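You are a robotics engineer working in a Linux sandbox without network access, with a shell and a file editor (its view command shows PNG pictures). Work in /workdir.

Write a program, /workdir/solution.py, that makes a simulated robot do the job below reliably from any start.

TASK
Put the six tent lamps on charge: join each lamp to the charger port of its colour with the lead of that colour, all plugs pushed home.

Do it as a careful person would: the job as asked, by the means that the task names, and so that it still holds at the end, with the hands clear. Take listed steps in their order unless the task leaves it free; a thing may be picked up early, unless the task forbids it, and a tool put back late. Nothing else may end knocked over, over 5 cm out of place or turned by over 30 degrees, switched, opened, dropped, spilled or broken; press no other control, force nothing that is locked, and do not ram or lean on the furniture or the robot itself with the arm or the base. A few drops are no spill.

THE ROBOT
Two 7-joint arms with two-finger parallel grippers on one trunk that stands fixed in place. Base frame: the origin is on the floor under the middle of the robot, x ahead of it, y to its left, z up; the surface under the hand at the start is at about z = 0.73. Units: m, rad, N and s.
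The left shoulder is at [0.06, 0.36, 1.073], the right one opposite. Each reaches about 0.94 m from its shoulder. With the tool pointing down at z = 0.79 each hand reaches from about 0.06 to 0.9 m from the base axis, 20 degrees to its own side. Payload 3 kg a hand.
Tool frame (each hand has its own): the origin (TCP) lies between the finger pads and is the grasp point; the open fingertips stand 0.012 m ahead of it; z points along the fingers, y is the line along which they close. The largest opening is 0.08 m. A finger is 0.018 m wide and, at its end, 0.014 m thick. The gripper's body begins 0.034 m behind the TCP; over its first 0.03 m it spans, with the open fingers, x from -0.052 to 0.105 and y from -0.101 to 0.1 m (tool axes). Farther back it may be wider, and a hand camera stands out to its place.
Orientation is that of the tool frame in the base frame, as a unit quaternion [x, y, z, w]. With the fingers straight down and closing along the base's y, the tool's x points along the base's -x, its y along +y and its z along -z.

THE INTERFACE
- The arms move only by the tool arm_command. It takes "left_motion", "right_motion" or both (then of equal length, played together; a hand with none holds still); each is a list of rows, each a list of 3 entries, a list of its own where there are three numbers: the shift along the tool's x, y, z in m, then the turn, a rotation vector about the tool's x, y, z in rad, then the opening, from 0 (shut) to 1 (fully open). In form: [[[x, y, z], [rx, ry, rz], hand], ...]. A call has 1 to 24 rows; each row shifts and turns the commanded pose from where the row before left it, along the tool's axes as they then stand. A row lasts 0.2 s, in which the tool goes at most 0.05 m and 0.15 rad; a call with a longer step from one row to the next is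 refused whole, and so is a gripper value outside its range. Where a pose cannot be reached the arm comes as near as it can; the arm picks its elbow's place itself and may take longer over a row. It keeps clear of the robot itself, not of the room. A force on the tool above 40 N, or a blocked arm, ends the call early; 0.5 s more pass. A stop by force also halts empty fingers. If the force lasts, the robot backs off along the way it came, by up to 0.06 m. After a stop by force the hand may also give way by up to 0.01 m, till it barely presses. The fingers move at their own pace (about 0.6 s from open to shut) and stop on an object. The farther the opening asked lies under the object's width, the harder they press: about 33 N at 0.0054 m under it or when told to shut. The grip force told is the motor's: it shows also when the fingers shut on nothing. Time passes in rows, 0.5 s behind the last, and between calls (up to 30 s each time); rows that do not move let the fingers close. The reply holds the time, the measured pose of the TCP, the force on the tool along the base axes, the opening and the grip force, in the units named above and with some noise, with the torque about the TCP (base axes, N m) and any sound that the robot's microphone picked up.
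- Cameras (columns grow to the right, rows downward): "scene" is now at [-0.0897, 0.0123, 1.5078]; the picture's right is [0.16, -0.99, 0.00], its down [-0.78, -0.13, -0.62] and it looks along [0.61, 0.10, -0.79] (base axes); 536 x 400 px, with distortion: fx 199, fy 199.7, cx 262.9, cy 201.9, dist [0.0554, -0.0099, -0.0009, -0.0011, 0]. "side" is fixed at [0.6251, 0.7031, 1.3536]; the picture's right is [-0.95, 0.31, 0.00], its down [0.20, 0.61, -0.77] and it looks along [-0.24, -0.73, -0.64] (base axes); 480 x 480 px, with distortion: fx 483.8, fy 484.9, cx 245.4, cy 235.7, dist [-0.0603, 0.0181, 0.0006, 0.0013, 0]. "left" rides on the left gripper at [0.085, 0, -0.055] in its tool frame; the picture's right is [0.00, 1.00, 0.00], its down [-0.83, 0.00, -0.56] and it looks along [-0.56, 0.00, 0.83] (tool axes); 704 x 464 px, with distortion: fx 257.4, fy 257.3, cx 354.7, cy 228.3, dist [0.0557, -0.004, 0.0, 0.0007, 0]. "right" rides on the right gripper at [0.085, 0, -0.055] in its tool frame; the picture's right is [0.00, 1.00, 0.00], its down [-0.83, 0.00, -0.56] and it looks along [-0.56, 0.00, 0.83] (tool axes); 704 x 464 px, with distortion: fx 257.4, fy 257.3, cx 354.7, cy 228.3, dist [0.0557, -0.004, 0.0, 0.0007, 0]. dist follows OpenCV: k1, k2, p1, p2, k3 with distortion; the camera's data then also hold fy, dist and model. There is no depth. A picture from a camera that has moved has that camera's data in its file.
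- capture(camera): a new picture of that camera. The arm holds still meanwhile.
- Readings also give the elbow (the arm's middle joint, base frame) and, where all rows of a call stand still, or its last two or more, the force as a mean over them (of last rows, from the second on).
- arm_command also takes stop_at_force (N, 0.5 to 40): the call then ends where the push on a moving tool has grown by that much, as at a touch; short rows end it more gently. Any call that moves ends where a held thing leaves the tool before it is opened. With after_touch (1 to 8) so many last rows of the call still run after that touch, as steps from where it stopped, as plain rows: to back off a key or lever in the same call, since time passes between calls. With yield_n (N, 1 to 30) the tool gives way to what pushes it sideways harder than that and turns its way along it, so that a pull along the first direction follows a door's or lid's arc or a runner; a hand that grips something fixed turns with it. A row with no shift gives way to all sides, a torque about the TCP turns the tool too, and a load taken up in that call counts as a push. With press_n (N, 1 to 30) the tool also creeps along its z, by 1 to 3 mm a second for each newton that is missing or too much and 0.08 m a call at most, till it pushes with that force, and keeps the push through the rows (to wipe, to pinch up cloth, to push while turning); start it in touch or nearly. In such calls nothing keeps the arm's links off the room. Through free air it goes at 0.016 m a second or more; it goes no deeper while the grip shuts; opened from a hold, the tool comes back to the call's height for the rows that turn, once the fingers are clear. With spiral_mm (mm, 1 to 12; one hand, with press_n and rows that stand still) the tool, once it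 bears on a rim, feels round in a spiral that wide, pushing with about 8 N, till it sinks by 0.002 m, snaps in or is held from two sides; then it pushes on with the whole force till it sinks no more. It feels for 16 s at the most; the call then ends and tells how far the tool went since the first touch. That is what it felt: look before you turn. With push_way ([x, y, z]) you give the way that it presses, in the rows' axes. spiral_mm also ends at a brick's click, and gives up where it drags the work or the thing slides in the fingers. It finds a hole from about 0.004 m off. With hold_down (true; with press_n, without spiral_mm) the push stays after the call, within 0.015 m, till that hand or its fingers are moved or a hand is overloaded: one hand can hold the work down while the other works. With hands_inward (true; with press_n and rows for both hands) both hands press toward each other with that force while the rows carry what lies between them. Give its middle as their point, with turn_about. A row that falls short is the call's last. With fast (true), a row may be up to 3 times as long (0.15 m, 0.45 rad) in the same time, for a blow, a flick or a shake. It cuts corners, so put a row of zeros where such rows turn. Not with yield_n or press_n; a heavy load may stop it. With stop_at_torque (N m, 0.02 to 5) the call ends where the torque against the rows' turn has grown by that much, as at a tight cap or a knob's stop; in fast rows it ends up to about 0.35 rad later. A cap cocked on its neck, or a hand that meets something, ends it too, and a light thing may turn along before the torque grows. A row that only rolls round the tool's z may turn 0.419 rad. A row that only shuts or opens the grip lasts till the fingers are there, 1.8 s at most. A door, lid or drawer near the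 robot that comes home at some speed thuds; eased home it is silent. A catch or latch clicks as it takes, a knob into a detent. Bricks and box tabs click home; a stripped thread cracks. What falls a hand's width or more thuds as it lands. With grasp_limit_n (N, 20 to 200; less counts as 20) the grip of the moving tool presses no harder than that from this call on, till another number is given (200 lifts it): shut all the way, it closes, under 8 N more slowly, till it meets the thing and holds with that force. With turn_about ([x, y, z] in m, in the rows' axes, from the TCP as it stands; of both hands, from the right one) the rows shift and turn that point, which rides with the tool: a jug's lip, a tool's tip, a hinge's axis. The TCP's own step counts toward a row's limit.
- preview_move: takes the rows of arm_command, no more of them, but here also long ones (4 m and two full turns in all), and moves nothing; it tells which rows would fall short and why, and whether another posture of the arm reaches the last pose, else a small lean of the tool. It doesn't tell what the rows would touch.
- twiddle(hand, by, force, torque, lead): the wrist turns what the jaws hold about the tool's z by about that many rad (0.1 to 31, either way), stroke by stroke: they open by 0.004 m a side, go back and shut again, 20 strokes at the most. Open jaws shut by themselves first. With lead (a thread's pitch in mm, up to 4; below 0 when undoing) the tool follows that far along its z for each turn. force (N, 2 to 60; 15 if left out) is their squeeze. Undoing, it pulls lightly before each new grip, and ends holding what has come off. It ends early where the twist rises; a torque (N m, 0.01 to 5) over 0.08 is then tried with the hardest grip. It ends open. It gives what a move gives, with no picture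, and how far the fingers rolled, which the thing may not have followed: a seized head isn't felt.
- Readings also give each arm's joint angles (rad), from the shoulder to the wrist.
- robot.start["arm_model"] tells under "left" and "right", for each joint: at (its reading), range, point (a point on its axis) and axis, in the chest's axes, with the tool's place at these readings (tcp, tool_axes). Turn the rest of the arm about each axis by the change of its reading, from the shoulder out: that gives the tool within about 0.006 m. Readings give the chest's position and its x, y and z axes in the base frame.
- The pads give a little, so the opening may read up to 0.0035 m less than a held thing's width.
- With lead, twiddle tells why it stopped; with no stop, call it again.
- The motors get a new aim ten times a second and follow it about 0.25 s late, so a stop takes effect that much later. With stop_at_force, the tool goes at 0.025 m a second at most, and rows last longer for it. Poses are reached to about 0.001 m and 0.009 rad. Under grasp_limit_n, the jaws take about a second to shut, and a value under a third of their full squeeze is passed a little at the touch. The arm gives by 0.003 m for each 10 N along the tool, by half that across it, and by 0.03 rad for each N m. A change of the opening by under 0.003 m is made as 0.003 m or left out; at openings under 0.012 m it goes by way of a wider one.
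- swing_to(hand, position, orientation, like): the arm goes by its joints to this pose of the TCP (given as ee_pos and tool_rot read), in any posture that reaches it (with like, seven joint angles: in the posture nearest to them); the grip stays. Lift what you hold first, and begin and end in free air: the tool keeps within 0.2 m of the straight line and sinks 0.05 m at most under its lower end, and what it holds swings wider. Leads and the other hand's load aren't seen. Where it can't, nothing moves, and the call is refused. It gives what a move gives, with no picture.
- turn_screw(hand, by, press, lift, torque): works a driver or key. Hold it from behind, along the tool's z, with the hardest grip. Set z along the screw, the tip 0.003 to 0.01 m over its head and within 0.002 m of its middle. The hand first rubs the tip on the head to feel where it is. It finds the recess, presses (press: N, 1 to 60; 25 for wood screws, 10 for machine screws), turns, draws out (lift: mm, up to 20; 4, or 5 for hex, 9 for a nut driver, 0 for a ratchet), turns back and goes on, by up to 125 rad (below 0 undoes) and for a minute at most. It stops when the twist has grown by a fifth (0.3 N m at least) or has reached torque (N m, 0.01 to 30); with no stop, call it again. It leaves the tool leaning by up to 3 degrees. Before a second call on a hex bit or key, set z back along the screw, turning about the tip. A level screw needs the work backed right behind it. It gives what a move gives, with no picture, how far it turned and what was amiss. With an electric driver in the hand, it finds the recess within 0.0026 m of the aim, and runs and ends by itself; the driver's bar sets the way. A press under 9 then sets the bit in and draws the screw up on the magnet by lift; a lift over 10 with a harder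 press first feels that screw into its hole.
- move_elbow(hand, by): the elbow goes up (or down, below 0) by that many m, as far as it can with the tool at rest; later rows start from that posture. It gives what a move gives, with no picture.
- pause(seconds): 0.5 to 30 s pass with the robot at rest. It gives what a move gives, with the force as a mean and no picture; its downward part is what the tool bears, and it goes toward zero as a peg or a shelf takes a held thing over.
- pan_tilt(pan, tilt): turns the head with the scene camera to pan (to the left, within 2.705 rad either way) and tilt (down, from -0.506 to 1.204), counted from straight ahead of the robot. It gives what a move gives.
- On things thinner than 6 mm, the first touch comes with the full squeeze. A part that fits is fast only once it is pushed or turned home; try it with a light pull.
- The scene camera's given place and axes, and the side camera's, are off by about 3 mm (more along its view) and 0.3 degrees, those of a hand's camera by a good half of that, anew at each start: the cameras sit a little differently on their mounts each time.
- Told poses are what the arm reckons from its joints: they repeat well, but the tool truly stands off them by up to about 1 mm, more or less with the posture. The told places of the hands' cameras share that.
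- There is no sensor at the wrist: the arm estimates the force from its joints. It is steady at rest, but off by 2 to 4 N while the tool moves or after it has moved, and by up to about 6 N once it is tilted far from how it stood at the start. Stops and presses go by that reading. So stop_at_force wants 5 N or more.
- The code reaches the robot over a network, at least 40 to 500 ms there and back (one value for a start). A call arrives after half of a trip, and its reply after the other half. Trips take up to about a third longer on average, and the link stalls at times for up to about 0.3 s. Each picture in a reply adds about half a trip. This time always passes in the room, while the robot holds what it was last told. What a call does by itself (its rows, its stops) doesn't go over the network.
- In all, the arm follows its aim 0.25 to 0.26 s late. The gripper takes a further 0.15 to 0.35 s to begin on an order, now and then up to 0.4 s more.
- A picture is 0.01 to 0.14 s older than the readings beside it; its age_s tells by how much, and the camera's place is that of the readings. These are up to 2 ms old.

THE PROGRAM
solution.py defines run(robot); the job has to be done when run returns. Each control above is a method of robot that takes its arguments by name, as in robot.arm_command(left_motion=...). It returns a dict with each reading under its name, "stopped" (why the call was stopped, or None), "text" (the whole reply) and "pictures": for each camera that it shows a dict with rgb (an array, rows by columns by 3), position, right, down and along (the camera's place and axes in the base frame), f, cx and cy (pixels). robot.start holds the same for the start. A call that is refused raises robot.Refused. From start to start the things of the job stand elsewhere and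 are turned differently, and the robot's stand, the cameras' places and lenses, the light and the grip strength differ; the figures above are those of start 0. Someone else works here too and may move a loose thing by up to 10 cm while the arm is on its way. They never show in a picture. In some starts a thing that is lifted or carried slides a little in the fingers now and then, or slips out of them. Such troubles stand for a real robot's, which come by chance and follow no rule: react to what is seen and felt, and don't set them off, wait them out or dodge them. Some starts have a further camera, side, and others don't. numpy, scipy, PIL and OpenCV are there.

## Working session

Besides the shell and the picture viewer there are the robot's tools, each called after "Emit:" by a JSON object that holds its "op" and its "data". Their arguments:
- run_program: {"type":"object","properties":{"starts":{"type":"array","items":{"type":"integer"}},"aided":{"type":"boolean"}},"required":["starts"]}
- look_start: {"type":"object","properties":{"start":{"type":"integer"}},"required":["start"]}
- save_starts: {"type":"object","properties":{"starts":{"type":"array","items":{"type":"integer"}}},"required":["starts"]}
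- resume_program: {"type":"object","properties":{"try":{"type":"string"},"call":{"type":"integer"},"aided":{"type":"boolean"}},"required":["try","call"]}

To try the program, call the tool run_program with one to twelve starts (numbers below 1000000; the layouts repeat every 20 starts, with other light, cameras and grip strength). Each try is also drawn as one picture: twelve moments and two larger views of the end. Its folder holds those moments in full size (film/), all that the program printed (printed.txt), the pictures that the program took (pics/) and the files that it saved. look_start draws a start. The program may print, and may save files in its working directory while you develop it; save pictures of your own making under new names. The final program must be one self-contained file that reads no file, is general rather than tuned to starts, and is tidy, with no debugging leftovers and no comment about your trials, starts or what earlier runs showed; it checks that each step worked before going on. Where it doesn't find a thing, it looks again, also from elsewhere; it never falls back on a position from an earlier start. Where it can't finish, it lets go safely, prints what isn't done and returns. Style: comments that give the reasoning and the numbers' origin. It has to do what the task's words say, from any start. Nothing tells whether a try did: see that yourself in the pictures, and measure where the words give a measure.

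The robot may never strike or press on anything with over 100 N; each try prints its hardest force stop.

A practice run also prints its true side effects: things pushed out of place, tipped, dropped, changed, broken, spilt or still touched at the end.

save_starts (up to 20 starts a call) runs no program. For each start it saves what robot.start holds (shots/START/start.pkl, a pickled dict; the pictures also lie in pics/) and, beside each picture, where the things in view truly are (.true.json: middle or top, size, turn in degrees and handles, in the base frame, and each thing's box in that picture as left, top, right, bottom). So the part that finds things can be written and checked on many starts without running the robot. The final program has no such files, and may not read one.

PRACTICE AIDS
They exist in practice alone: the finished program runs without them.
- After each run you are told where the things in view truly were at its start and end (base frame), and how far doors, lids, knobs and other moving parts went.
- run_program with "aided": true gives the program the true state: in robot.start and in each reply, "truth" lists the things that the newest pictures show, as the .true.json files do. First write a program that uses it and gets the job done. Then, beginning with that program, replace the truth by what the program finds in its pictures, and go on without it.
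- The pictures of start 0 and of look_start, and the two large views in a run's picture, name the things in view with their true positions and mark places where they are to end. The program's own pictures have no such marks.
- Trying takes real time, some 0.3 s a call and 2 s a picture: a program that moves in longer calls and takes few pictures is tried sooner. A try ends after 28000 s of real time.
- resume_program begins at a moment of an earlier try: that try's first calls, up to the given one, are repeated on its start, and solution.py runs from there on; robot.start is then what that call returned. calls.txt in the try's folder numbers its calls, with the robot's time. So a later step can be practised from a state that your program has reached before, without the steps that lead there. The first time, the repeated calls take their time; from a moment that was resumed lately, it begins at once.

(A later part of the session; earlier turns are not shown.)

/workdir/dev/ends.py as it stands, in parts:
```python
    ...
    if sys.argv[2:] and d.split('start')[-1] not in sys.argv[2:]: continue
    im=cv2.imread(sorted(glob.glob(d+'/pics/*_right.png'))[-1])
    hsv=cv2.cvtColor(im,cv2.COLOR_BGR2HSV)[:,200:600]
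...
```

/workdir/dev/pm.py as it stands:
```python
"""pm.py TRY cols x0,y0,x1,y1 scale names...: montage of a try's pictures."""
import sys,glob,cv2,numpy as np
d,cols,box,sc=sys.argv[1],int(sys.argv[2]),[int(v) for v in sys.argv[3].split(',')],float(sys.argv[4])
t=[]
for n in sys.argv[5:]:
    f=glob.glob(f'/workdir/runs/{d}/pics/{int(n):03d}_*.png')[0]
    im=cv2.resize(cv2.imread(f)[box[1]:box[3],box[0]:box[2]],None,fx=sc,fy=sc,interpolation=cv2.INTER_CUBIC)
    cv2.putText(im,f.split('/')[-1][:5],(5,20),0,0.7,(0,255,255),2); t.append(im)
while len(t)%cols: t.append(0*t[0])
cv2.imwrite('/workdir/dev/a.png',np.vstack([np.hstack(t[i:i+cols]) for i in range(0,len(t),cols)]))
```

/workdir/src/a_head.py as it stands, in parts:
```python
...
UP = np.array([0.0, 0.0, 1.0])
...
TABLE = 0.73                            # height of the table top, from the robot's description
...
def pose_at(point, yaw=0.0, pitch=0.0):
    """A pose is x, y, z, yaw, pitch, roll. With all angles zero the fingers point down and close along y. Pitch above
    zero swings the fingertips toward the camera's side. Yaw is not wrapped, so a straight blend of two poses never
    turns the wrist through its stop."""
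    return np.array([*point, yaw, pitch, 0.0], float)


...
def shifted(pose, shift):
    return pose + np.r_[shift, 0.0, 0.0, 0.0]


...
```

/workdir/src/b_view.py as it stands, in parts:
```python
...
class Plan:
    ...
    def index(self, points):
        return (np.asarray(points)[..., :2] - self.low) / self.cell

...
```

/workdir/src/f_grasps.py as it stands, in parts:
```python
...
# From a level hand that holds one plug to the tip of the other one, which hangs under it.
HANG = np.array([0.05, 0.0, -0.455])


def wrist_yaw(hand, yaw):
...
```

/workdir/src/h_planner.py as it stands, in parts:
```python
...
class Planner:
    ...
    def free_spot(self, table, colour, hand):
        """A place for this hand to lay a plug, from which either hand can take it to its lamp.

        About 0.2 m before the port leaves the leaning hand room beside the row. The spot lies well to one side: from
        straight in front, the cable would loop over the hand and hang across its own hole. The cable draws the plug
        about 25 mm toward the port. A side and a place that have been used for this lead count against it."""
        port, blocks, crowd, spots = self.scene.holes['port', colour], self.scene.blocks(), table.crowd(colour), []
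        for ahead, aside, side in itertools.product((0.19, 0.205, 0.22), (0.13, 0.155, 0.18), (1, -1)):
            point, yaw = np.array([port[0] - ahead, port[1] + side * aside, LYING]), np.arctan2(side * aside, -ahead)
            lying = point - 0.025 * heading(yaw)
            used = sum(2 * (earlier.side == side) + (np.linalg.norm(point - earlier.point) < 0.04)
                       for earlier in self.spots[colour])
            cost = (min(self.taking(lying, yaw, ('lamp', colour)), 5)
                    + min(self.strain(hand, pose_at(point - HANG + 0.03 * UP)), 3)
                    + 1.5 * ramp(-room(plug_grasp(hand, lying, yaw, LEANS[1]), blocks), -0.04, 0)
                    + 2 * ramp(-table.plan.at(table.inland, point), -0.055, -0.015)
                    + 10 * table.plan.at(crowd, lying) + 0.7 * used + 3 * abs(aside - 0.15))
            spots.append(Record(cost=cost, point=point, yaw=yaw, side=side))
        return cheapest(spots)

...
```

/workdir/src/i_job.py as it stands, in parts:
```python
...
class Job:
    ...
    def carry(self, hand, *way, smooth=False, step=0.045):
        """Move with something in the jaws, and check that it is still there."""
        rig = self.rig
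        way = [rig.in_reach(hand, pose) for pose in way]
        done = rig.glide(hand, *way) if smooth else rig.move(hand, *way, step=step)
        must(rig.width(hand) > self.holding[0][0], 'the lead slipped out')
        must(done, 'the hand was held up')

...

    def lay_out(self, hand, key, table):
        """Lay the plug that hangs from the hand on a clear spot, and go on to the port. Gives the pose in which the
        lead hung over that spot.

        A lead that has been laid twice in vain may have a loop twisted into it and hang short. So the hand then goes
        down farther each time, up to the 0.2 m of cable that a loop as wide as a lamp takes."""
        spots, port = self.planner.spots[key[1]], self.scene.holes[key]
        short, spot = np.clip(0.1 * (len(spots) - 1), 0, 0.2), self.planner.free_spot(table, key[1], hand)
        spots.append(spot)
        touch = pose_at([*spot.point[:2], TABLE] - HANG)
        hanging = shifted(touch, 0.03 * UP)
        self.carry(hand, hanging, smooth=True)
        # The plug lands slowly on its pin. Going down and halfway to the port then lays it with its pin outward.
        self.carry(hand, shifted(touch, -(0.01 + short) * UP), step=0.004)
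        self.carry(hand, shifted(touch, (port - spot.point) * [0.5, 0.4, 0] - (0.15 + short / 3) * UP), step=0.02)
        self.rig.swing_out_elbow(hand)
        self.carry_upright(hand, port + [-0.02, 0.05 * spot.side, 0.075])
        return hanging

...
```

```bash
cd /workdir; python3 - <<'EOF'
p='src/i_job.py'; s=open(p).read()
old=s[s.index("    def lay_out(self, hand, key, table):"):s.index("        touch = pose_at([*spot.point[:2], TABLE] - HANG)")]
new='''    def lay_out(self, hand, key, table):
        """Lay the plug that hangs from the hand on a clear spot, and go on to the port. Gives the pose in which the
        lead hung over that spot."""
        port, spot = self.scene.holes[key], self.planner.free_spot(table, key[1], hand)
        self.planner.spots[key[1]].append(spot)
'''
s=s.replace(old,new)
s=s.replace("shifted(touch, -(0.01 + short) * UP), step=0.004)","shifted(touch, -(0.01 + spot.knot) * UP), step=0.004)")
s=s.replace("        self.carry(hand, shifted(touch, (port - spot.point) * [0.5, 0.4, 0] - (0.15 + short / 3) * UP), step=0.02)\n",
"        self.carry(hand, shifted(touch, (port - spot.point) * [0.5, 0.4, 0] - (0.15 + spot.knot / 3) * UP), step=0.02)\n")
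open(p,'w').write(s)
p='src/h_planner.py'; s=open(p).read()
old=s[s.index("        about 25 mm toward the port. A side"):s.index("            point, yaw = np.array([port[0] - ahead")]
new='''        about 25 mm toward the port. A side and a place that have been used for this lead count against it.

        A lead that has been laid twice in vain may have a knot in it, so every second laying from then on allows for
        one. Such a lead has no slack to loop, and reaches far enough from the row only straight in front."""
        port, blocks, crowd, spots = self.scene.holes['port', colour], self.scene.blocks(), table.crowd(colour), []
        knot = KNOT * (len(self.spots[colour]) in (2, 4, 6))
        asides = (0.04,) if knot else (0.13, 0.155, 0.18)
        for ahead, aside, side in itertools.product((0.19, 0.205, 0.22), asides, (1, -1)):
'''
s=s.replace(old,new)
s=s.replace("Record(cost=cost, point=point, yaw=yaw, side=side))","Record(cost=cost, point=point, yaw=yaw, side=side, knot=knot))")
open(p,'w').write(s)
p='src/f_grasps.py'; s=open(p).read()
s=s.replace('''HANG = np.array([0.05, 0.0, -0.455])
''','''HANG = np.array([0.05, 0.0, -0.455])
KNOT = 0.16             # the length that a loose knot takes: so stiff a cable leaves its loop 50 mm wide
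''')
open(p,'w').write(s)
EOF
awk 'length>120{print FILENAME": "FNR}' src/*.py; sed -n '/def free_spot/,/return cheapest/p' src/h_planner.py
bash dev/build.sh "MAX_SETBACKS = 9" "_init = Planner.__init__" "def _inited(self, *a): _init(self, *a); self.spots['red'] += [Record(side=0, point=np.zeros(3))] * 2" "Planner.__init__ = _inited"
```

```text
    def free_spot(self, table, colour, hand):
        """A place for this hand to lay a plug, from which either hand can take it to its lamp.

        About 0.2 m before the port leaves the leaning hand room beside the row. The spot lies well to one side: from
        straight in front, the cable would loop over the hand and hang across its own hole. The cable draws the plug
        about 25 mm toward the port. A side and a place that have been used for this lead count against it.

        A lead that has been laid twice in vain may have a knot in it, so every second laying from then on allows for
        one. Such a lead has no slack to loop, and reaches far enough from the row only straight in front."""
        port, blocks, crowd, spots = self.scene.holes['port', colour], self.scene.blocks(), table.crowd(colour), []
        knot = KNOT * (len(self.spots[colour]) in (2, 4, 6))
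        asides = (0.04,) if knot else (0.13, 0.155, 0.18)
        for ahead, aside, side in itertools.product((0.19, 0.205, 0.22), asides, (1, -1)):
            point, yaw = np.array([port[0] - ahead, port[1] + side * aside, LYING]), np.arctan2(side * aside, -ahead)
            lying = point - 0.025 * heading(yaw)
            used = sum(2 * (earlier.side == side) + (np.linalg.norm(point - earlier.point) < 0.04)
                       for earlier in self.spots[colour])
            cost = (min(self.taking(lying, yaw, ('lamp', colour)), 5)
                    + min(self.strain(hand, pose_at(point - HANG + 0.03 * UP)), 3)
                    + 1.5 * ramp(-room(plug_grasp(hand, lying, yaw, LEANS[1]), blocks), -0.04, 0)
                    + 2 * ramp(-table.plan.at(table.inland, point), -0.055, -0.015)
                    + 10 * table.plan.at(crowd, lying) + 0.7 * used + 3 * abs(aside - 0.15))
            spots.append(Record(cost=cost, point=point, yaw=yaw, side=side, knot=knot))
        return cheapest(spots)
```

Emit:
{"op": "run_program", "data": {"starts": [216,219,210,202,208,206,212,213,214,215,217,218]}}

```text
start 216: the program ran to its end; ended at 1209 s after 623 calls; force stops 0; side effects: none; picture: runs/036_start216/film.png
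truly, at the start (base frame, m): red lead middle [0.605, -0.196, 0.733]; red plug middle [0.591, -0.065, 0.736], turned 119.0 degrees; red plug middle [0.625, -0.062, 0.736], turned 78.0 degrees; yellow lead middle [0.473, 0.09, 0.733]; yellow plug middle [0.429, -0.037, 0.736], turned 79.0 degrees; yellow plug middle [0.462, -0.044, 0.736], turned 126.0 degrees; green lead middle [0.485, -0.24, 0.733]; green plug middle [0.432, -0.116, 0.736], turned 96.0 degrees; green plug middle [0.465, -0.107, 0.736], turned 125.0 degrees; blue lead middle [0.592, 0.165, 0.733]; blue plug middle [0.586, 0.03, 0.736], turned 109.0 degrees; blue plug middle [0.62, 0.033, 0.736], turned 75.0 degrees; orange lead middle [0.539, -0.318, 0.734]; orange plug middle [0.514, -0.205, 0.736], turned -61.0 degrees; orange plug middle [0.543, -0.188, 0.736], turned 65.0 degrees; white lead middle [0.538, 0.135, 0.733]
truly, at the end (base frame, m): red lead middle [0.716, 0.154, 0.842]; red plug middle [0.688, -0.005, 0.814], turned 0.0 degrees; red plug middle [0.681, 0.262, 0.838], turned 180.0 degrees; yellow lead middle [0.744, 0.049, 0.83]; yellow plug middle [0.688, -0.077, 0.814], turned -179.0 degrees; yellow plug middle [0.68, 0.19, 0.838], turned 0.0 degrees; green lead middle [0.744, 0.09, 0.815]; green plug middle [0.689, 0.031, 0.814], turned 1.0 degrees; green plug middle [0.681, 0.117, 0.838], turned 179.0 degrees; blue lead middle [0.739, -0.151, 0.853]; blue plug middle [0.688, -0.041, 0.814], turned 179.0 degrees; blue plug middle [0.681, -0.218, 0.838], turned 0.0 degrees; orange lead middle [0.657, -0.215, 0.815]; orange plug middle [0.693, -0.124, 0.864], turned -26.0 degrees; orange plug middle [0.687, -0.149, 0.814], turned 0.0 degrees; white lead middle [0.708, -0.275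, 0.849]
solution.py:446: RuntimeWarning: Mean of empty slice.
  bare_from=lambda point: (pieces[own] == self.plan.sample(pieces, point[None], order=0)).mean())
  ret = ret.dtype.type(ret / rcount)
Not done: no plug in the orange lamp.

start 219: the program ran to its end; ended at 942 s after 507 calls; force stops 1, the hardest at 40 N; side effects: none; picture: runs/036_start219/film.png
truly, at the start (base frame, m): red lead middle [0.561, -0.089, 0.733]; red plug middle [0.543, 0.043, 0.736], turned -115.0 degrees; red plug middle [0.577, 0.044, 0.736], turned 91.0 degrees; yellow lead middle [0.454, 0.302, 0.733]; yellow plug middle [0.397, 0.187, 0.736], turned 163.0 degrees; yellow plug middle [0.427, 0.167, 0.736], turned 159.0 degrees; green lead middle [0.479, -0.178, 0.734]; green plug middle [0.396, -0.072, 0.736], turned -56.0 degrees; green plug middle [0.424, -0.057, 0.737], turned -61.0 degrees; blue lead middle [0.528, 0.29, 0.733]; blue plug middle [0.528, 0.156, 0.736], turned 6.0 degrees; blue plug middle [0.563, 0.16, 0.736], turned 42.0 degrees; orange lead middle [0.451, -0.083, 0.733]; orange plug middle [0.463, 0.049, 0.736], turned -114.0 degrees; orange plug middle [0.496, 0.044, 0.736], turned 77.0 degrees; white lead middle [0.486, 0.294, 0.736]
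truly, at the end (base frame, m): red lead middle [0.608, 0.252, 0.838]; red plug middle [0.63, 0.154, 0.814], turned -1.0 degrees; red plug middle [0.629, 0.412, 0.838], turned 178.0 degrees; yellow lead middle [0.673, 0.226, 0.837]; yellow plug middle [0.629, 0.34, 0.838], turned -137.0 degrees; yellow plug middle [0.63, 0.082, 0.814], turned -90.0 degrees; green lead middle [0.69, 0.232, 0.816]; green plug middle [0.63, 0.19, 0.814], turned 1.0 degrees; green plug middle [0.63, 0.268, 0.838], turned 180.0 degrees; blue lead middle [0.663, -0.006, 0.838]; blue plug middle [0.63, 0.118, 0.814], turned 179.0 degrees; blue plug middle [0.629, -0.067, 0.838], turned 0.0 degrees; orange lead middle [0.693, -0.063, 0.808]; orange plug middle [0.63, 0.01, 0.814], turned 0.0 degrees; orange plug middle [0.629, -0.139, 0.838], turned -179.0 degrees; white lead middle [0.648, -0.062, 0.841]
yellow lead: the port was not felt
yellow lead: the plug did not go home
All six lamps are on charge.

start 210: the program ran to its end; ended at 812 s after 445 calls; force stops 0; side effects: none; picture: runs/036_start210/film.png
truly, at the start (base frame, m): red lead middle [0.496, -0.142, 0.733]; red plug middle [0.479, -0.009, 0.736], turned -111.0 degrees; red plug middle [0.513, -0.009, 0.736], turned -64.0 degrees; yellow lead middle [0.3, 0.304, 0.732]; yellow plug middle [0.336, 0.176, 0.736], turned 103.0 degrees; yellow plug middle [0.366, 0.188, 0.736], turned -76.0 degrees; green lead middle [0.354, -0.161, 0.733]; green plug middle [0.333, -0.028, 0.736], turned 83.0 degrees; green plug middle [0.367, -0.027, 0.736], turned 111.0 degrees; blue lead middle [0.496, 0.242, 0.733]; blue plug middle [0.479, 0.109, 0.736], turned -93.0 degrees; blue plug middle [0.513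, 0.109, 0.736], turned -80.0 degrees; orange lead middle [0.435, -0.099, 0.733]; orange plug middle [0.414, 0.034, 0.736], turned 99.0 degrees; orange plug middle [0.448, 0.035, 0.736], turned 137.0 degrees; white lead middle [0.348, 0.226, 0.734]
truly, at the end (base frame, m): red lead middle [0.619, 0.246, 0.839]; red plug middle [0.578, 0.112, 0.814], turned -1.0 degrees; red plug middle [0.58, 0.362, 0.838], turned 180.0 degrees; yellow lead middle [0.622, 0.193, 0.83]; yellow plug middle [0.58, 0.29, 0.838], turned -139.0 degrees; yellow plug middle [0.574, 0.04, 0.814], turned -179.0 degrees; green lead middle [0.629, 0.176, 0.811]; green plug middle [0.581, 0.148, 0.814], turned 0.0 degrees; green plug middle [0.58, 0.218, 0.838], turned -179.0 degrees; blue lead middle [0.595, 0.021, 0.848]; blue plug middle [0.576, 0.076, 0.814], turned 180.0 degrees; blue plug middle [0.58, -0.118, 0.838], turned 0.0 degrees; orange lead middle [0.643, -0.106, 0.815]; orange plug middle [0.569, -0.032, 0.814], turned 1.0 degrees; orange plug middle [0.58, -0.19, 0.838], turned 180.0 degrees; white lead middle [0.618, -0.139, 0.826]
yellow lead: the port was not felt
All six lamps are on charge.

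start 202: the program ran to its end; ended at 855 s after 466 calls; force stops 0; side effects: none; picture: runs/036_start202/film.png
truly, at the start (base frame, m): red lead middle [0.708, -0.139, 0.733]; red plug middle [0.681, -0.008, 0.736], turned 123.0 degrees; red plug middle [0.715, -0.005, 0.736], turned 60.0 degrees; yellow lead middle [0.57, 0.23, 0.733]; yellow plug middle [0.55, 0.098, 0.736], turned -124.0 degrees; yellow plug middle [0.584, 0.097, 0.736], turned 91.0 degrees; green lead middle [0.578, -0.18, 0.734]; green plug middle [0.532, -0.053, 0.736], turned 101.0 degrees; green plug middle [0.564, -0.048, 0.736], turned 76.0 degrees; blue lead middle [0.696, 0.242, 0.733]; blue plug middle [0.679, 0.109, 0.736], turned -93.0 degrees; blue plug middle [0.713, 0.109, 0.736], turned -80.0 degrees; orange lead middle [0.558, -0.198, 0.733]; orange plug middle [0.622, -0.081, 0.737], turned -119.0 degrees; orange plug middle [0.65, -0.1, 0.736], turned 27.0 degrees; white lead middle [0.586, 0.292, 0.734]
truly, at the end (base frame, m): red lead middle [0.829, 0.24, 0.839]; red plug middle [0.775, 0.097, 0.814], turned -90.0 degrees; red plug middle [0.78, 0.362, 0.838], turned -89.0 degrees; yellow lead middle [0.833, 0.152, 0.822]; yellow plug middle [0.776, 0.024, 0.814], turned -179.0 degrees; yellow plug middle [0.78, 0.29, 0.838], turned 0.0 degrees; green lead middle [0.842, 0.193, 0.816]; green plug middle [0.781, 0.218, 0.838], turned 180.0 degrees; green plug middle [0.775, 0.133, 0.814], turned -1.0 degrees; blue lead middle [0.832, -0.047, 0.851]; blue plug middle [0.776, 0.06, 0.814], turned 180.0 degrees; blue plug middle [0.78, -0.118, 0.838], turned 2.0 degrees; orange lead middle [0.862, -0.109, 0.839]; orange plug middle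 [0.778, -0.048, 0.814], turned -1.0 degrees; orange plug middle [0.781, -0.191, 0.838], turned 179.0 degrees; white lead middle [0.811, -0.162, 0.826]
All six lamps are on charge.

start 208: the program ran to its end; ended at 980 s after 460 calls; force stops 0; side effects: none; picture: runs/036_start208/film.png
truly, at the start (base frame, m): red lead middle [0.703, -0.188, 0.733]; red plug middle [0.686, -0.058, 0.736], turned 122.0 degrees; red plug middle [0.72, -0.053, 0.736], turned 76.0 degrees; yellow lead middle [0.529, 0.186, 0.733]; yellow plug middle [0.529, 0.052, 0.736], turned 98.0 degrees; yellow plug middle [0.563, 0.056, 0.736], turned 145.0 degrees; green lead middle [0.595, -0.26, 0.733]; green plug middle [0.558, -0.131, 0.736], turned 91.0 degrees; green plug middle [0.592, -0.126, 0.736], turned 113.0 degrees; blue lead middle [0.678, 0.18, 0.733]; blue plug middle [0.686, 0.046, 0.736], turned 115.0 degrees; blue plug middle [0.719, 0.052, 0.736], turned 81.0 degrees; orange lead middle [0.612, -0.177, 0.733]; orange plug middle [0.593, -0.048, 0.736], turned 30.0 degrees; orange plug middle [0.627, -0.046, 0.736], turned 86.0 degrees; white lead middle [0.581, 0.239, 0.733]
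truly, at the end (base frame, m): red lead middle [0.798, 0.148, 0.872]; red plug middle [0.78, 0.054, 0.814], turned 0.0 degrees; red plug middle [0.78, 0.312, 0.838], turned -89.0 degrees; yellow lead middle [0.849, 0.106, 0.837]; yellow plug middle [0.78, -0.018, 0.814], turned -179.0 degrees; yellow plug middle [0.78, 0.24, 0.838], turned 0.0 degrees; green lead middle [0.842, 0.139, 0.815]; green plug middle [0.78, 0.09, 0.814], turned 0.0 degrees; green plug middle [0.78, 0.168, 0.838], turned 179.0 degrees; blue lead middle [0.843, -0.06, 0.827]; blue plug middle [0.78, 0.018, 0.814], turned 180.0 degrees; blue plug middle [0.78, -0.168, 0.838], turned 0.0 degrees; orange lead middle [0.841, -0.156, 0.805]; orange plug middle [0.78, -0.241, 0.838], turned 90.0 degrees; orange plug middle [0.78, -0.09, 0.814], turned 0.0 degrees; white lead middle [0.809, -0.217, 0.853]
All six lamps are on charge.

start 206: the program ran to its end; ended at 830 s after 416 calls; force stops 0; side effects: none; picture: runs/036_start206/film.png
truly, at the start (base frame, m): red lead middle [0.641, -0.142, 0.733]; red plug middle [0.64, -0.009, 0.736], turned 115.0 degrees; red plug middle [0.672, -0.012, 0.736], turned 156.0 degrees; yellow lead middle [0.507, 0.137, 0.733]; yellow plug middle [0.486, 0.004, 0.736], turned 78.0 degrees; yellow plug middle [0.52, 0.003, 0.736], turned 119.0 degrees; green lead middle [0.565, -0.276, 0.733]; green plug middle [0.503, -0.155, 0.736], turned 111.0 degrees; green plug middle [0.536, -0.147, 0.736], turned -50.0 degrees; blue lead middle [0.62, 0.221, 0.733]; blue plug middle [0.636, 0.088, 0.736], turned -96.0 degrees; blue plug middle [0.669, 0.095, 0.736], turned 102.0 degrees; orange lead middle [0.598, -0.209, 0.734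]; orange plug middle [0.565, -0.081, 0.736], turned -16.0 degrees; orange plug middle [0.598, -0.074, 0.736], turned -42.0 degrees; white lead middle [0.538, 0.145, 0.743]
truly, at the end (base frame, m): red lead middle [0.749, 0.147, 0.871]; red plug middle [0.73, 0.054, 0.814], turned 0.0 degrees; red plug middle [0.73, 0.312, 0.838], turned -179.0 degrees; yellow lead middle [0.764, 0.106, 0.847]; yellow plug middle [0.73, 0.24, 0.838], turned 1.0 degrees; yellow plug middle [0.73, -0.018, 0.814], turned 180.0 degrees; green lead middle [0.784, 0.132, 0.817]; green plug middle [0.73, 0.09, 0.814], turned 0.0 degrees; green plug middle [0.73, 0.167, 0.838], turned -180.0 degrees; blue lead middle [0.784, -0.084, 0.83]; blue plug middle [0.73, 0.018, 0.814], turned 179.0 degrees; blue plug middle [0.731, -0.168, 0.838], turned 0.0 degrees; orange lead middle [0.802, -0.154, 0.82]; orange plug middle [0.731, -0.09, 0.814], turned 0.0 degrees; orange plug middle [0.73, -0.24, 0.838], turned -179.0 degrees; white lead middle [0.779, -0.181, 0.82]
All six lamps are on charge.

start 212: the program ran to its end; ended at 872 s after 451 calls; force stops 0; side effects: none; picture: runs/036_start212/film.png
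truly, at the start (base frame, m): red lead middle [0.497, -0.262, 0.733]; red plug middle [0.473, -0.13, 0.736], turned 122.0 degrees; red plug middle [0.507, -0.128, 0.736], turned 59.0 degrees; yellow lead middle [0.32, 0.203, 0.732]; yellow plug middle [0.341, 0.071, 0.736], turned 174.0 degrees; yellow plug middle [0.373, 0.081, 0.736], turned -176.0 degrees; green lead middle [0.353, -0.258, 0.733]; green plug middle [0.353, -0.123, 0.736], turned 74.0 degrees; green plug middle [0.387, -0.128, 0.736], turned 22.0 degrees; blue lead middle [0.509, 0.196, 0.733]; blue plug middle [0.487, 0.063, 0.736], turned 102.0 degrees; blue plug middle [0.521, 0.062, 0.736], turned 68.0 degrees; orange lead middle [0.416, -0.178, 0.733]; orange plug middle [0.384, -0.048, 0.736], turned -171.0 degrees; orange plug middle [0.417, -0.057, 0.736], turned -7.0 degrees; white lead middle [0.433, 0.17, 0.733]
truly, at the end (base frame, m): red lead middle [0.625, 0.191, 0.844]; red plug middle [0.58, 0.054, 0.814], turned 0.0 degrees; red plug middle [0.58, 0.311, 0.838], turned 180.0 degrees; yellow lead middle [0.623, 0.127, 0.836]; yellow plug middle [0.58, -0.018, 0.814], turned 180.0 degrees; yellow plug middle [0.58, 0.24, 0.838], turned -1.0 degrees; green lead middle [0.638, 0.141, 0.81]; green plug middle [0.58, 0.168, 0.838], turned 180.0 degrees; green plug middle [0.58, 0.09, 0.814], turned 1.0 degrees; blue lead middle [0.616, -0.106, 0.827]; blue plug middle [0.58, 0.018, 0.814], turned 180.0 degrees; blue plug middle [0.581, -0.169, 0.838], turned 0.0 degrees; orange lead middle [0.566, -0.218, 0.817]; orange plug middle [0.579, -0.24, 0.838], turned -179.0 degrees; orange plug middle [0.58, -0.09, 0.814], turned 0.0 degrees; white lead middle [0.612, -0.209, 0.828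]
All six lamps are on charge.

start 213: the program ran to its end; ended at 1078 s after 480 calls; force stops 0; side effects: none; picture: runs/036_start213/film.png
truly, at the start (base frame, m): red lead middle [0.534, -0.111, 0.733]; red plug middle [0.528, 0.023, 0.736], turned 114.0 degrees; red plug middle [0.562, 0.02, 0.736], turned 51.0 degrees; yellow lead middle [0.475, 0.315, 0.735]; yellow plug middle [0.396, 0.207, 0.736], turned 144.0 degrees; yellow plug middle [0.426, 0.19, 0.737], turned -120.0 degrees; green lead middle [0.394, -0.035, 0.733]; green plug middle [0.391, 0.1, 0.736], turned 75.0 degrees; green plug middle [0.425, 0.096, 0.736], turned 103.0 degrees; blue lead middle [0.541, 0.29, 0.733]; blue plug middle [0.53, 0.157, 0.736], turned -47.0 degrees; blue plug middle [0.564, 0.157, 0.736], turned 90.0 degrees; orange lead middle [0.476, -0.099, 0.733]; orange plug middle [0.45, 0.033, 0.736], turned 101.0 degrees; orange plug middle [0.484, 0.035, 0.736], turned 139.0 degrees; white lead middle [0.479, 0.292, 0.734]
truly, at the end (base frame, m): red lead middle [0.622, 0.244, 0.85]; red plug middle [0.63, 0.154, 0.814], turned 0.0 degrees; red plug middle [0.63, 0.411, 0.838], turned 177.0 degrees; yellow lead middle [0.675, 0.218, 0.838]; yellow plug middle [0.63, 0.082, 0.814], turned -180.0 degrees; yellow plug middle [0.63, 0.34, 0.838], turned 1.0 degrees; green lead middle [0.689, 0.232, 0.816]; green plug middle [0.63, 0.19, 0.814], turned 1.0 degrees; green plug middle [0.63, 0.268, 0.838], turned 179.0 degrees; blue lead middle [0.682, 0.003, 0.85]; blue plug middle [0.63, 0.118, 0.814], turned 180.0 degrees; blue plug middle [0.629, -0.068, 0.838], turned 0.0 degrees; orange lead middle [0.701, -0.063, 0.816];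 orange plug middle [0.63, 0.01, 0.814], turned 0.0 degrees; orange plug middle [0.631, -0.141, 0.838], turned 179.0 degrees; white lead middle [0.683, -0.079, 0.843]
white lead: the plug did not go home
All six lamps are on charge.

start 214: the program ran to its end; ended at 1133 s after 613 calls; force stops 0; side effects: none; picture: runs/036_start214/film.png
truly, at the start (base frame, m): red lead middle [0.557, -0.07, 0.733]; red plug middle [0.531, 0.061, 0.736], turned 122.0 degrees; red plug middle [0.565, 0.063, 0.736], turned 60.0 degrees; yellow lead middle [0.37, 0.271, 0.732]; yellow plug middle [0.379, 0.137, 0.736], turned 145.0 degrees; yellow plug middle [0.412, 0.144, 0.736], turned 173.0 degrees; green lead middle [0.396, -0.072, 0.733]; green plug middle [0.378, 0.061, 0.736], turned 82.0 degrees; green plug middle [0.412, 0.061, 0.736], turned 110.0 degrees; blue lead middle [0.548, 0.357, 0.733]; blue plug middle [0.531, 0.223, 0.736], turned 106.0 degrees; blue plug middle [0.565, 0.223, 0.736], turned 71.0 degrees; orange lead middle [0.473, -0.075, 0.733]; orange plug middle [0.458, 0.059, 0.736], turned 96.0 degrees; orange plug middle [0.492, 0.058, 0.736], turned 134.0 degrees; white lead middle [0.507, 0.284, 0.733]
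truly, at the end (base frame, m): red lead middle [0.642, 0.25, 0.866]; red plug middle [0.63, 0.154, 0.814], turned 0.0 degrees; red plug middle [0.629, 0.412, 0.838], turned -90.0 degrees; yellow lead middle [0.676, 0.224, 0.838]; yellow plug middle [0.63, 0.34, 0.838], turned 0.0 degrees; yellow plug middle [0.63, 0.082, 0.814], turned -179.0 degrees; green lead middle [0.683, 0.221, 0.811]; green plug middle [0.63, 0.19, 0.814], turned 0.0 degrees; green plug middle [0.63, 0.268, 0.838], turned -179.0 degrees; blue lead middle [0.635, 0.041, 0.835]; blue plug middle [0.63, 0.118, 0.814], turned 89.0 degrees; blue plug middle [0.629, -0.068, 0.838], turned 180.0 degrees; orange lead middle [0.698, -0.063, 0.814]; orange plug middle [0.63, 0.01, 0.814], turned 0.0 degrees; orange plug middle [0.63, -0.141, 0.838], turned 180.0 degrees; white lead middle [0.678, -0.088, 0.835]
blue lead: the port was not felt
blue lead: the plug did not go home
blue lead: the jaws closed on the wrong width
All six lamps are on charge.

start 215: the program ran to its end; ended at 889 s after 486 calls; force stops 0; side effects: none; picture: runs/036_start215/film.png
truly, at the start (base frame, m): red lead middle [0.517, -0.168, 0.733]; red plug middle [0.485, -0.043, 0.736], turned 158.0 degrees; red plug middle [0.517, -0.032, 0.736], turned 84.0 degrees; yellow lead middle [0.331, 0.209, 0.733]; yellow plug middle [0.342, 0.075, 0.736], turned 119.0 degrees; yellow plug middle [0.375, 0.083, 0.736], turned 150.0 degrees; green lead middle [0.372, -0.305, 0.733]; green plug middle [0.363, -0.171, 0.736], turned 78.0 degrees; green plug middle [0.397, -0.173, 0.736], turned 106.0 degrees; blue lead middle [0.488, 0.181, 0.733]; blue plug middle [0.478, 0.047, 0.736], turned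 108.0 degrees; blue plug middle [0.512, 0.049, 0.736], turned 74.0 degrees; orange lead middle [0.447, -0.153, 0.733]; orange plug middle [0.397, -0.028, 0.736], turned 112.0 degrees; orange plug middle [0.429, -0.02, 0.736], turned 150.0 degrees; white lead middle [0.417, 0.181, 0.733]
truly, at the end (base frame, m): red lead middle [0.628, 0.185, 0.844]; red plug middle [0.58, 0.054, 0.814], turned 1.0 degrees; red plug middle [0.579, 0.311, 0.838], turned -90.0 degrees; yellow lead middle [0.623, 0.125, 0.835]; yellow plug middle [0.58, -0.018, 0.814], turned -180.0 degrees; yellow plug middle [0.58, 0.24, 0.838], turned 0.0 degrees; green lead middle [0.638, 0.14, 0.81]; green plug middle [0.58, 0.168, 0.838], turned -180.0 degrees; green plug middle [0.58, 0.09, 0.814], turned 1.0 degrees; blue lead middle [0.626, -0.106, 0.84]; blue plug middle [0.58, 0.018, 0.814], turned 180.0 degrees; blue plug middle [0.58, -0.168, 0.838], turned 0.0 degrees; orange lead middle [0.635, -0.159, 0.805]; orange plug middle [0.58, -0.09, 0.814], turned 1.0 degrees; orange plug middle [0.579, -0.24, 0.838], turned 179.0 degrees; white lead middle [0.624, -0.204, 0.835]
orange lead: something is under the fingers
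orange lead: something is under the fingers
orange lead: something is under the fingers
All six lamps are on charge.

start 217: the program ran to its end; ended at 815 s after 427 calls; force stops 0; side effects: none; picture: runs/036_start217/film.png
truly, at the start (base frame, m): red lead middle [0.527, -0.004, 0.734]; red plug middle [0.533, 0.132, 0.736], turned -101.0 degrees; red plug middle [0.564, 0.121, 0.736], turned -171.0 degrees; yellow lead middle [0.427, 0.364, 0.733]; yellow plug middle [0.396, 0.234, 0.736], turned -63.0 degrees; yellow plug middle [0.429, 0.229, 0.736], turned 88.0 degrees; green lead middle [0.437, -0.096, 0.733]; green plug middle [0.384, 0.027, 0.736], turned 98.0 degrees; green plug middle [0.416, 0.037, 0.736], turned 125.0 degrees; blue lead middle [0.567, 0.343, 0.733]; blue plug middle [0.536, 0.218, 0.736], turned 37.0 degrees; blue plug middle [0.568, 0.206, 0.736], turned 78.0 degrees; orange lead middle [0.504, -0.002, 0.733]; orange plug middle [0.445, 0.122, 0.736], turned 58.0 degrees; orange plug middle [0.474, 0.123, 0.736], turned 109.0 degrees; white lead middle [0.481, 0.342, 0.733]
truly, at the end (base frame, m): red lead middle [0.694, 0.327, 0.85]; red plug middle [0.631, 0.204, 0.814], turned 0.0 degrees; red plug middle [0.63, 0.462, 0.838], turned -180.0 degrees; yellow lead middle [0.685, 0.255, 0.82]; yellow plug middle [0.63, 0.132, 0.814], turned 180.0 degrees; yellow plug middle [0.629, 0.389, 0.838], turned -2.0 degrees; green lead middle [0.696, 0.282, 0.815]; green plug middle [0.631, 0.24, 0.814], turned 1.0 degrees; green plug middle [0.631, 0.317, 0.838], turned 90.0 degrees; blue lead middle [0.648, 0.034, 0.828]; blue plug middle [0.63, 0.168, 0.814], turned -180.0 degrees; blue plug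 middle [0.631, -0.018, 0.838], turned -1.0 degrees; orange lead middle [0.705, 0.002, 0.828]; orange plug middle [0.63, 0.06, 0.814], turned 0.0 degrees; orange plug middle [0.63, -0.09, 0.838], turned 90.0 degrees; white lead middle [0.637, -0.073, 0.832]
All six lamps are on charge.

start 218: the program ran to its end; ended at 731 s after 402 calls; force stops 0; side effects: none; picture: runs/036_start218/film.png
truly, at the start (base frame, m): red lead middle [0.539, -0.136, 0.733]; red plug middle [0.534, 0.0, 0.736], turned 138.0 degrees; red plug middle [0.565, -0.008, 0.736], turned -160.0 degrees; yellow lead middle [0.39, 0.35, 0.733]; yellow plug middle [0.408, 0.217, 0.736], turned 106.0 degrees; yellow plug middle [0.44, 0.226, 0.736], turned 152.0 degrees; green lead middle [0.479, -0.151, 0.734]; green plug middle [0.402, -0.041, 0.737], turned -64.0 degrees; green plug middle [0.432, -0.025, 0.736], turned -45.0 degrees; blue lead middle [0.526, 0.277, 0.733]; blue plug middle [0.532, 0.142, 0.736], turned 114.0 degrees; blue plug middle [0.565, 0.148, 0.736], turned 80.0 degrees; orange lead middle [0.461, -0.052, 0.733]; orange plug middle [0.468, 0.082, 0.736], turned -18.0 degrees; orange plug middle [0.501, 0.076, 0.736], turned -5.0 degrees; white lead middle [0.471, 0.283, 0.733]
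truly, at the end (base frame, m): red lead middle [0.683, 0.292, 0.846]; red plug middle [0.629, 0.412, 0.838], turned 180.0 degrees; red plug middle [0.631, 0.154, 0.814], turned 0.0 degrees; yellow lead middle [0.687, 0.203, 0.823]; yellow plug middle [0.63, 0.082, 0.814], turned 180.0 degrees; yellow plug middle [0.63, 0.34, 0.838], turned -1.0 degrees; green lead middle [0.69, 0.249, 0.813]; green plug middle [0.63, 0.19, 0.814], turned 0.0 degrees; green plug middle [0.63, 0.269, 0.838], turned 179.0 degrees; blue lead middle [0.684, 0.005, 0.852]; blue plug middle [0.63, 0.118, 0.814], turned 180.0 degrees; blue plug middle [0.63, -0.068, 0.838], turned 0.0 degrees; orange lead middle [0.691, -0.048, 0.819]; orange plug middle [0.63, 0.01, 0.814], turned -180.0 degrees; orange plug middle [0.63, -0.14, 0.838], turned 0.0 degrees; white lead middle [0.666, -0.102, 0.817]
All six lamps are on charge.
```

```bash
cd /workdir; grep -E "^(STEP|PRINT|REVIEW|push False|sight_hole.*False)" runs/036_start216/log.txt | cut -c1-150; ls runs/036_start216/pics | grep right.png | tr '\n' ' ' | sed 's/_right.png//g'; for r in runs/*_start{16,36,56,76}; do echo; echo $r; grep -E "^(STEP|PRINT).*(orange|red)" $r/log.txt 2>/dev/null | cut -c1-130; done 2>/dev/null | tail -50
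```

```text
STEP connect right ('port', 'green') cost 0.71 at [ 0.431 -0.117] buried 0 1.00 lean 45 call 12
STEP connect right ('lamp', 'green') cost 0.73 at [ 0.499 -0.116] buried 0 1.00 lean 35 call 43
STEP connect left ('port', 'yellow') cost 1.4 at [ 0.427 -0.036] buried 0 1.00 lean 45 call 71
STEP connect left ('lamp', 'yellow') cost 0.39 at [0.488 0.089] buried 0 1.00 lean 35 call 103
STEP connect left ('port', 'white') cost 0.74 at [0.512 0.003] buried 0 1.00 lean 45 call 130
STEP connect right ('lamp', 'white') cost 0.65 at [0.488 0.034] buried 0 1.00 lean 35 call 163
push False depth 4.9
push False depth 4.2
STEP rake right ('port', 'red') cost 2.52 at [ 0.593 -0.12 ] buried 0 1.00 lean 0 way -180 0.1 call 206
STEP rake left ('port', 'blue') cost 2.7 at [0.58  0.082] buried 0 1.00 lean 0 way -179 0.1 call 221
STEP connect left ('port', 'blue') cost 0.99 at [0.482 0.026] buried 0 1.00 lean 45 call 236
STEP connect right ('lamp', 'blue') cost 0.83 at [0.496 0.079] buried 0 1.00 lean 35 call 268
STEP move_lead right ('port', 'orange') cost 5.85 at [ 0.514 -0.416] buried 0 1.00 lean 0 call 296
STEP connect right ('port', 'red') cost 0.93 at [ 0.462 -0.077] buried 0 1.00 lean 45 call 314
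STEP connect left ('lamp', 'red') cost 0.95 at [ 0.482 -0.061] buried 0 1.00 lean 35 call 347
STEP move_lead right ('port', 'orange') cost 3.93 at [ 0.506 -0.441] buried 0 1.00 lean 0 call 376
STEP connect right ('port', 'orange') cost 1.08 at [ 0.506 -0.076] buried 0 1.00 lean 35 call 395
STEP lay_again right ('port', 'orange') cost 4.5 at [ 0.685 -0.149] buried 0 1.00 lean 0 call 425
STEP lay_again right ('port', 'orange') cost 6.0 at [ 0.685 -0.149] buried 0 nan lean 0 call 455
STEP lay_again right ('port', 'orange') cost 7.5 at [ 0.685 -0.149] buried 0 1.00 lean 0 call 487
STEP lay_again right ('port', 'orange') cost 9.0 at [ 0.685 -0.149] buried 0 nan lean 0 call 517
STEP lay_again right ('port', 'orange') cost 9.0 at [ 0.685 -0.149] buried 0 nan lean 0 call 520
STEP lay_again right ('port', 'orange') cost 9.0 at [ 0.685 -0.149] buried 0 nan lean 0 call 523
STEP lay_again right ('port', 'orange') cost 10.5 at [ 0.685 -0.149] buried 0 1.00 lean 0 call 555
STEP lay_again right ('port', 'orange') cost 10.5 at [ 0.685 -0.149] buried 0 1.00 lean 0 call 558
STEP lay_again right ('port', 'orange') cost 10.5 at [ 0.685 -0.149] buried 0 1.00 lean 0 call 561
STEP none 11
STEP none 11
STEP none 11
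push False depth -16.9
STEP none 11
STEP none 11
STEP none 11
PRINT Not done: no plug in the orange lamp.
000 003 007 010 014 017 021 034 054 057 061 069 089 127 158 195 197 201 207 241 244 258 274 309 311 314 321 338 341 351 358 360 363 376 392 423 425 437 443 445 448 459 474 489 505 522 539 553 570 573 576 593 609 612 615 631 647 650 653 672 675 678 
runs/*_start16

runs/022_start36
STEP move_lead right ('port', 'orange') cost 1.68 at [ 0.516 -0.413] buried 0 lean 0 call 218
STEP move_lead right ('port', 'orange') cost 1.78 at [ 0.534 -0.456] buried 0 lean 0 call 234
STEP connect right ('port', 'orange') cost 0.33 at [ 0.491 -0.042] buried 0 lean 35 call 250
STEP lay_again right ('port', 'orange') cost 4.5 at [ 0.687 -0.148] buried 1 lean 0 call 281
STEP connect right ('lamp', 'orange') cost 0.41 at [ 0.496 -0.299] buried - lean 35 call 311
STEP move_lead right ('port', 'red') cost 2.35 at [ 0.597 -0.297] buried 0 lean 0 call 338
STEP connect right ('port', 'red') cost 0.63 at [ 0.508 -0.067] buried 0 lean 45 call 354
STEP connect left ('lamp', 'red') cost 1.02 at [ 0.489 -0.143] buried - lean 35 call 387

runs/028_start36
STEP rake right ('port', 'red') cost 2.27 at [ 0.595 -0.123] buried 0 1.00 lean 0 way 178 0.1 call 260
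STEP move_lead right ('port', 'orange') cost 5.7 at [ 0.516 -0.413] buried 0 1.00 lean 0 call 274
STEP connect right ('port', 'red') cost 4.29 at [ 0.463 -0.075] buried 1 0.49 lean 45 call 294
STEP connect left ('lamp', 'red') cost 1.14 at [ 0.516 -0.167] buried 0 1.00 lean 35 call 326
STEP connect right ('port', 'orange') cost 1.92 at [ 0.483 -0.272] buried 0 1.00 lean 35 SLIDE call 355
PRINT orange lead: something is under the fingers
STEP move_lead right ('port', 'orange') cost 3.73 at [ 0.569 -0.483] buried 0 1.00 lean 0 call 369
STEP connect right ('port', 'orange') cost 1.26 at [ 0.479 -0.013] buried 0 1.00 lean 35 SLIDE call 388
PRINT orange lead: the port was not felt
STEP connect right ('port', 'orange') cost 1.53 at [ 0.529 -0.046] buried 0 1.00 lean 45 call 422
STEP connect right ('lamp', 'orange') cost 0.52 at [ 0.506 -0.289] buried 0 1.00 lean 35 call 454
STEP connect right ('lamp', 'orange') cost 0.71 at [ 0.506 -0.357] buried 0 1.00 lean 35 call 499

runs/026_start56
STEP rake right ('port', 'red') cost 2.33 at [ 0.595 -0.117] buried 0 1.00 lean 0 way -179 0.1 call 187
STEP rake right ('port', 'orange') cost 4.28 at [ 0.54  -0.364] buried 0 1.00 lean 0 way 171 0.06 call 272
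STEP connect right ('port', 'red') cost 0.59 at [ 0.462 -0.078] buried 0 1.00 lean 45 call 285
STEP connect left ('lamp', 'red') cost 1.01 at [ 0.484 -0.147] buried 0 1.00 lean 35 call 316
STEP move_lead right ('port', 'orange') cost 4.16 at [ 0.442 -0.395] buried 0 1.00 lean 0 call 342
STEP move_lead right ('port', 'orange') cost 3.9 at [ 0.525 -0.58 ] buried 0 1.00 lean 0 call 361
STEP connect right ('port', 'orange') cost 1.77 at [ 0.521 -0.076] buried 0 1.00 lean 35 call 380
PRINT orange lead: something is under the fingers
STEP connect right ('port', 'orange') cost 2.26 at [ 0.522 -0.11 ] buried 0 1.00 lean 35 call 393
STEP connect right ('lamp', 'orange') cost 0.48 at [ 0.51  -0.342] buried 0 1.00 lean 35 call 432

runs/027_start76
STEP rake right ('port', 'red') cost 2.27 at [ 0.594 -0.119] buried 0 1.00 lean 0 way 178 0.1 call 186
STEP move_lead right ('port', 'orange') cost 5.69 at [ 0.514 -0.414] buried 0 1.00 lean 0 call 272
STEP connect right ('port', 'red') cost 5.73 at [ 0.466 -0.071] buried 2 0.43 lean 45 call 290
STEP connect left ('lamp', 'red') cost 1.08 at [ 0.499 -0.184] buried 0 1.00 lean 35 call 331
STEP connect right ('port', 'orange') cost 0.65 at [ 0.499 -0.232] buried 0 1.00 lean 35 call 357
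STEP connect right ('lamp', 'orange') cost 0.2 at [ 0.48  -0.026] buried 0 1.00 lean 45 call 396
```

```bash
cd /workdir; python3 dev/pm.py 036_start216 4 130,40,560,330 1.1 014 309 338 392 423 443 459 474 505 539 570 609
```

```text
(no output)
```

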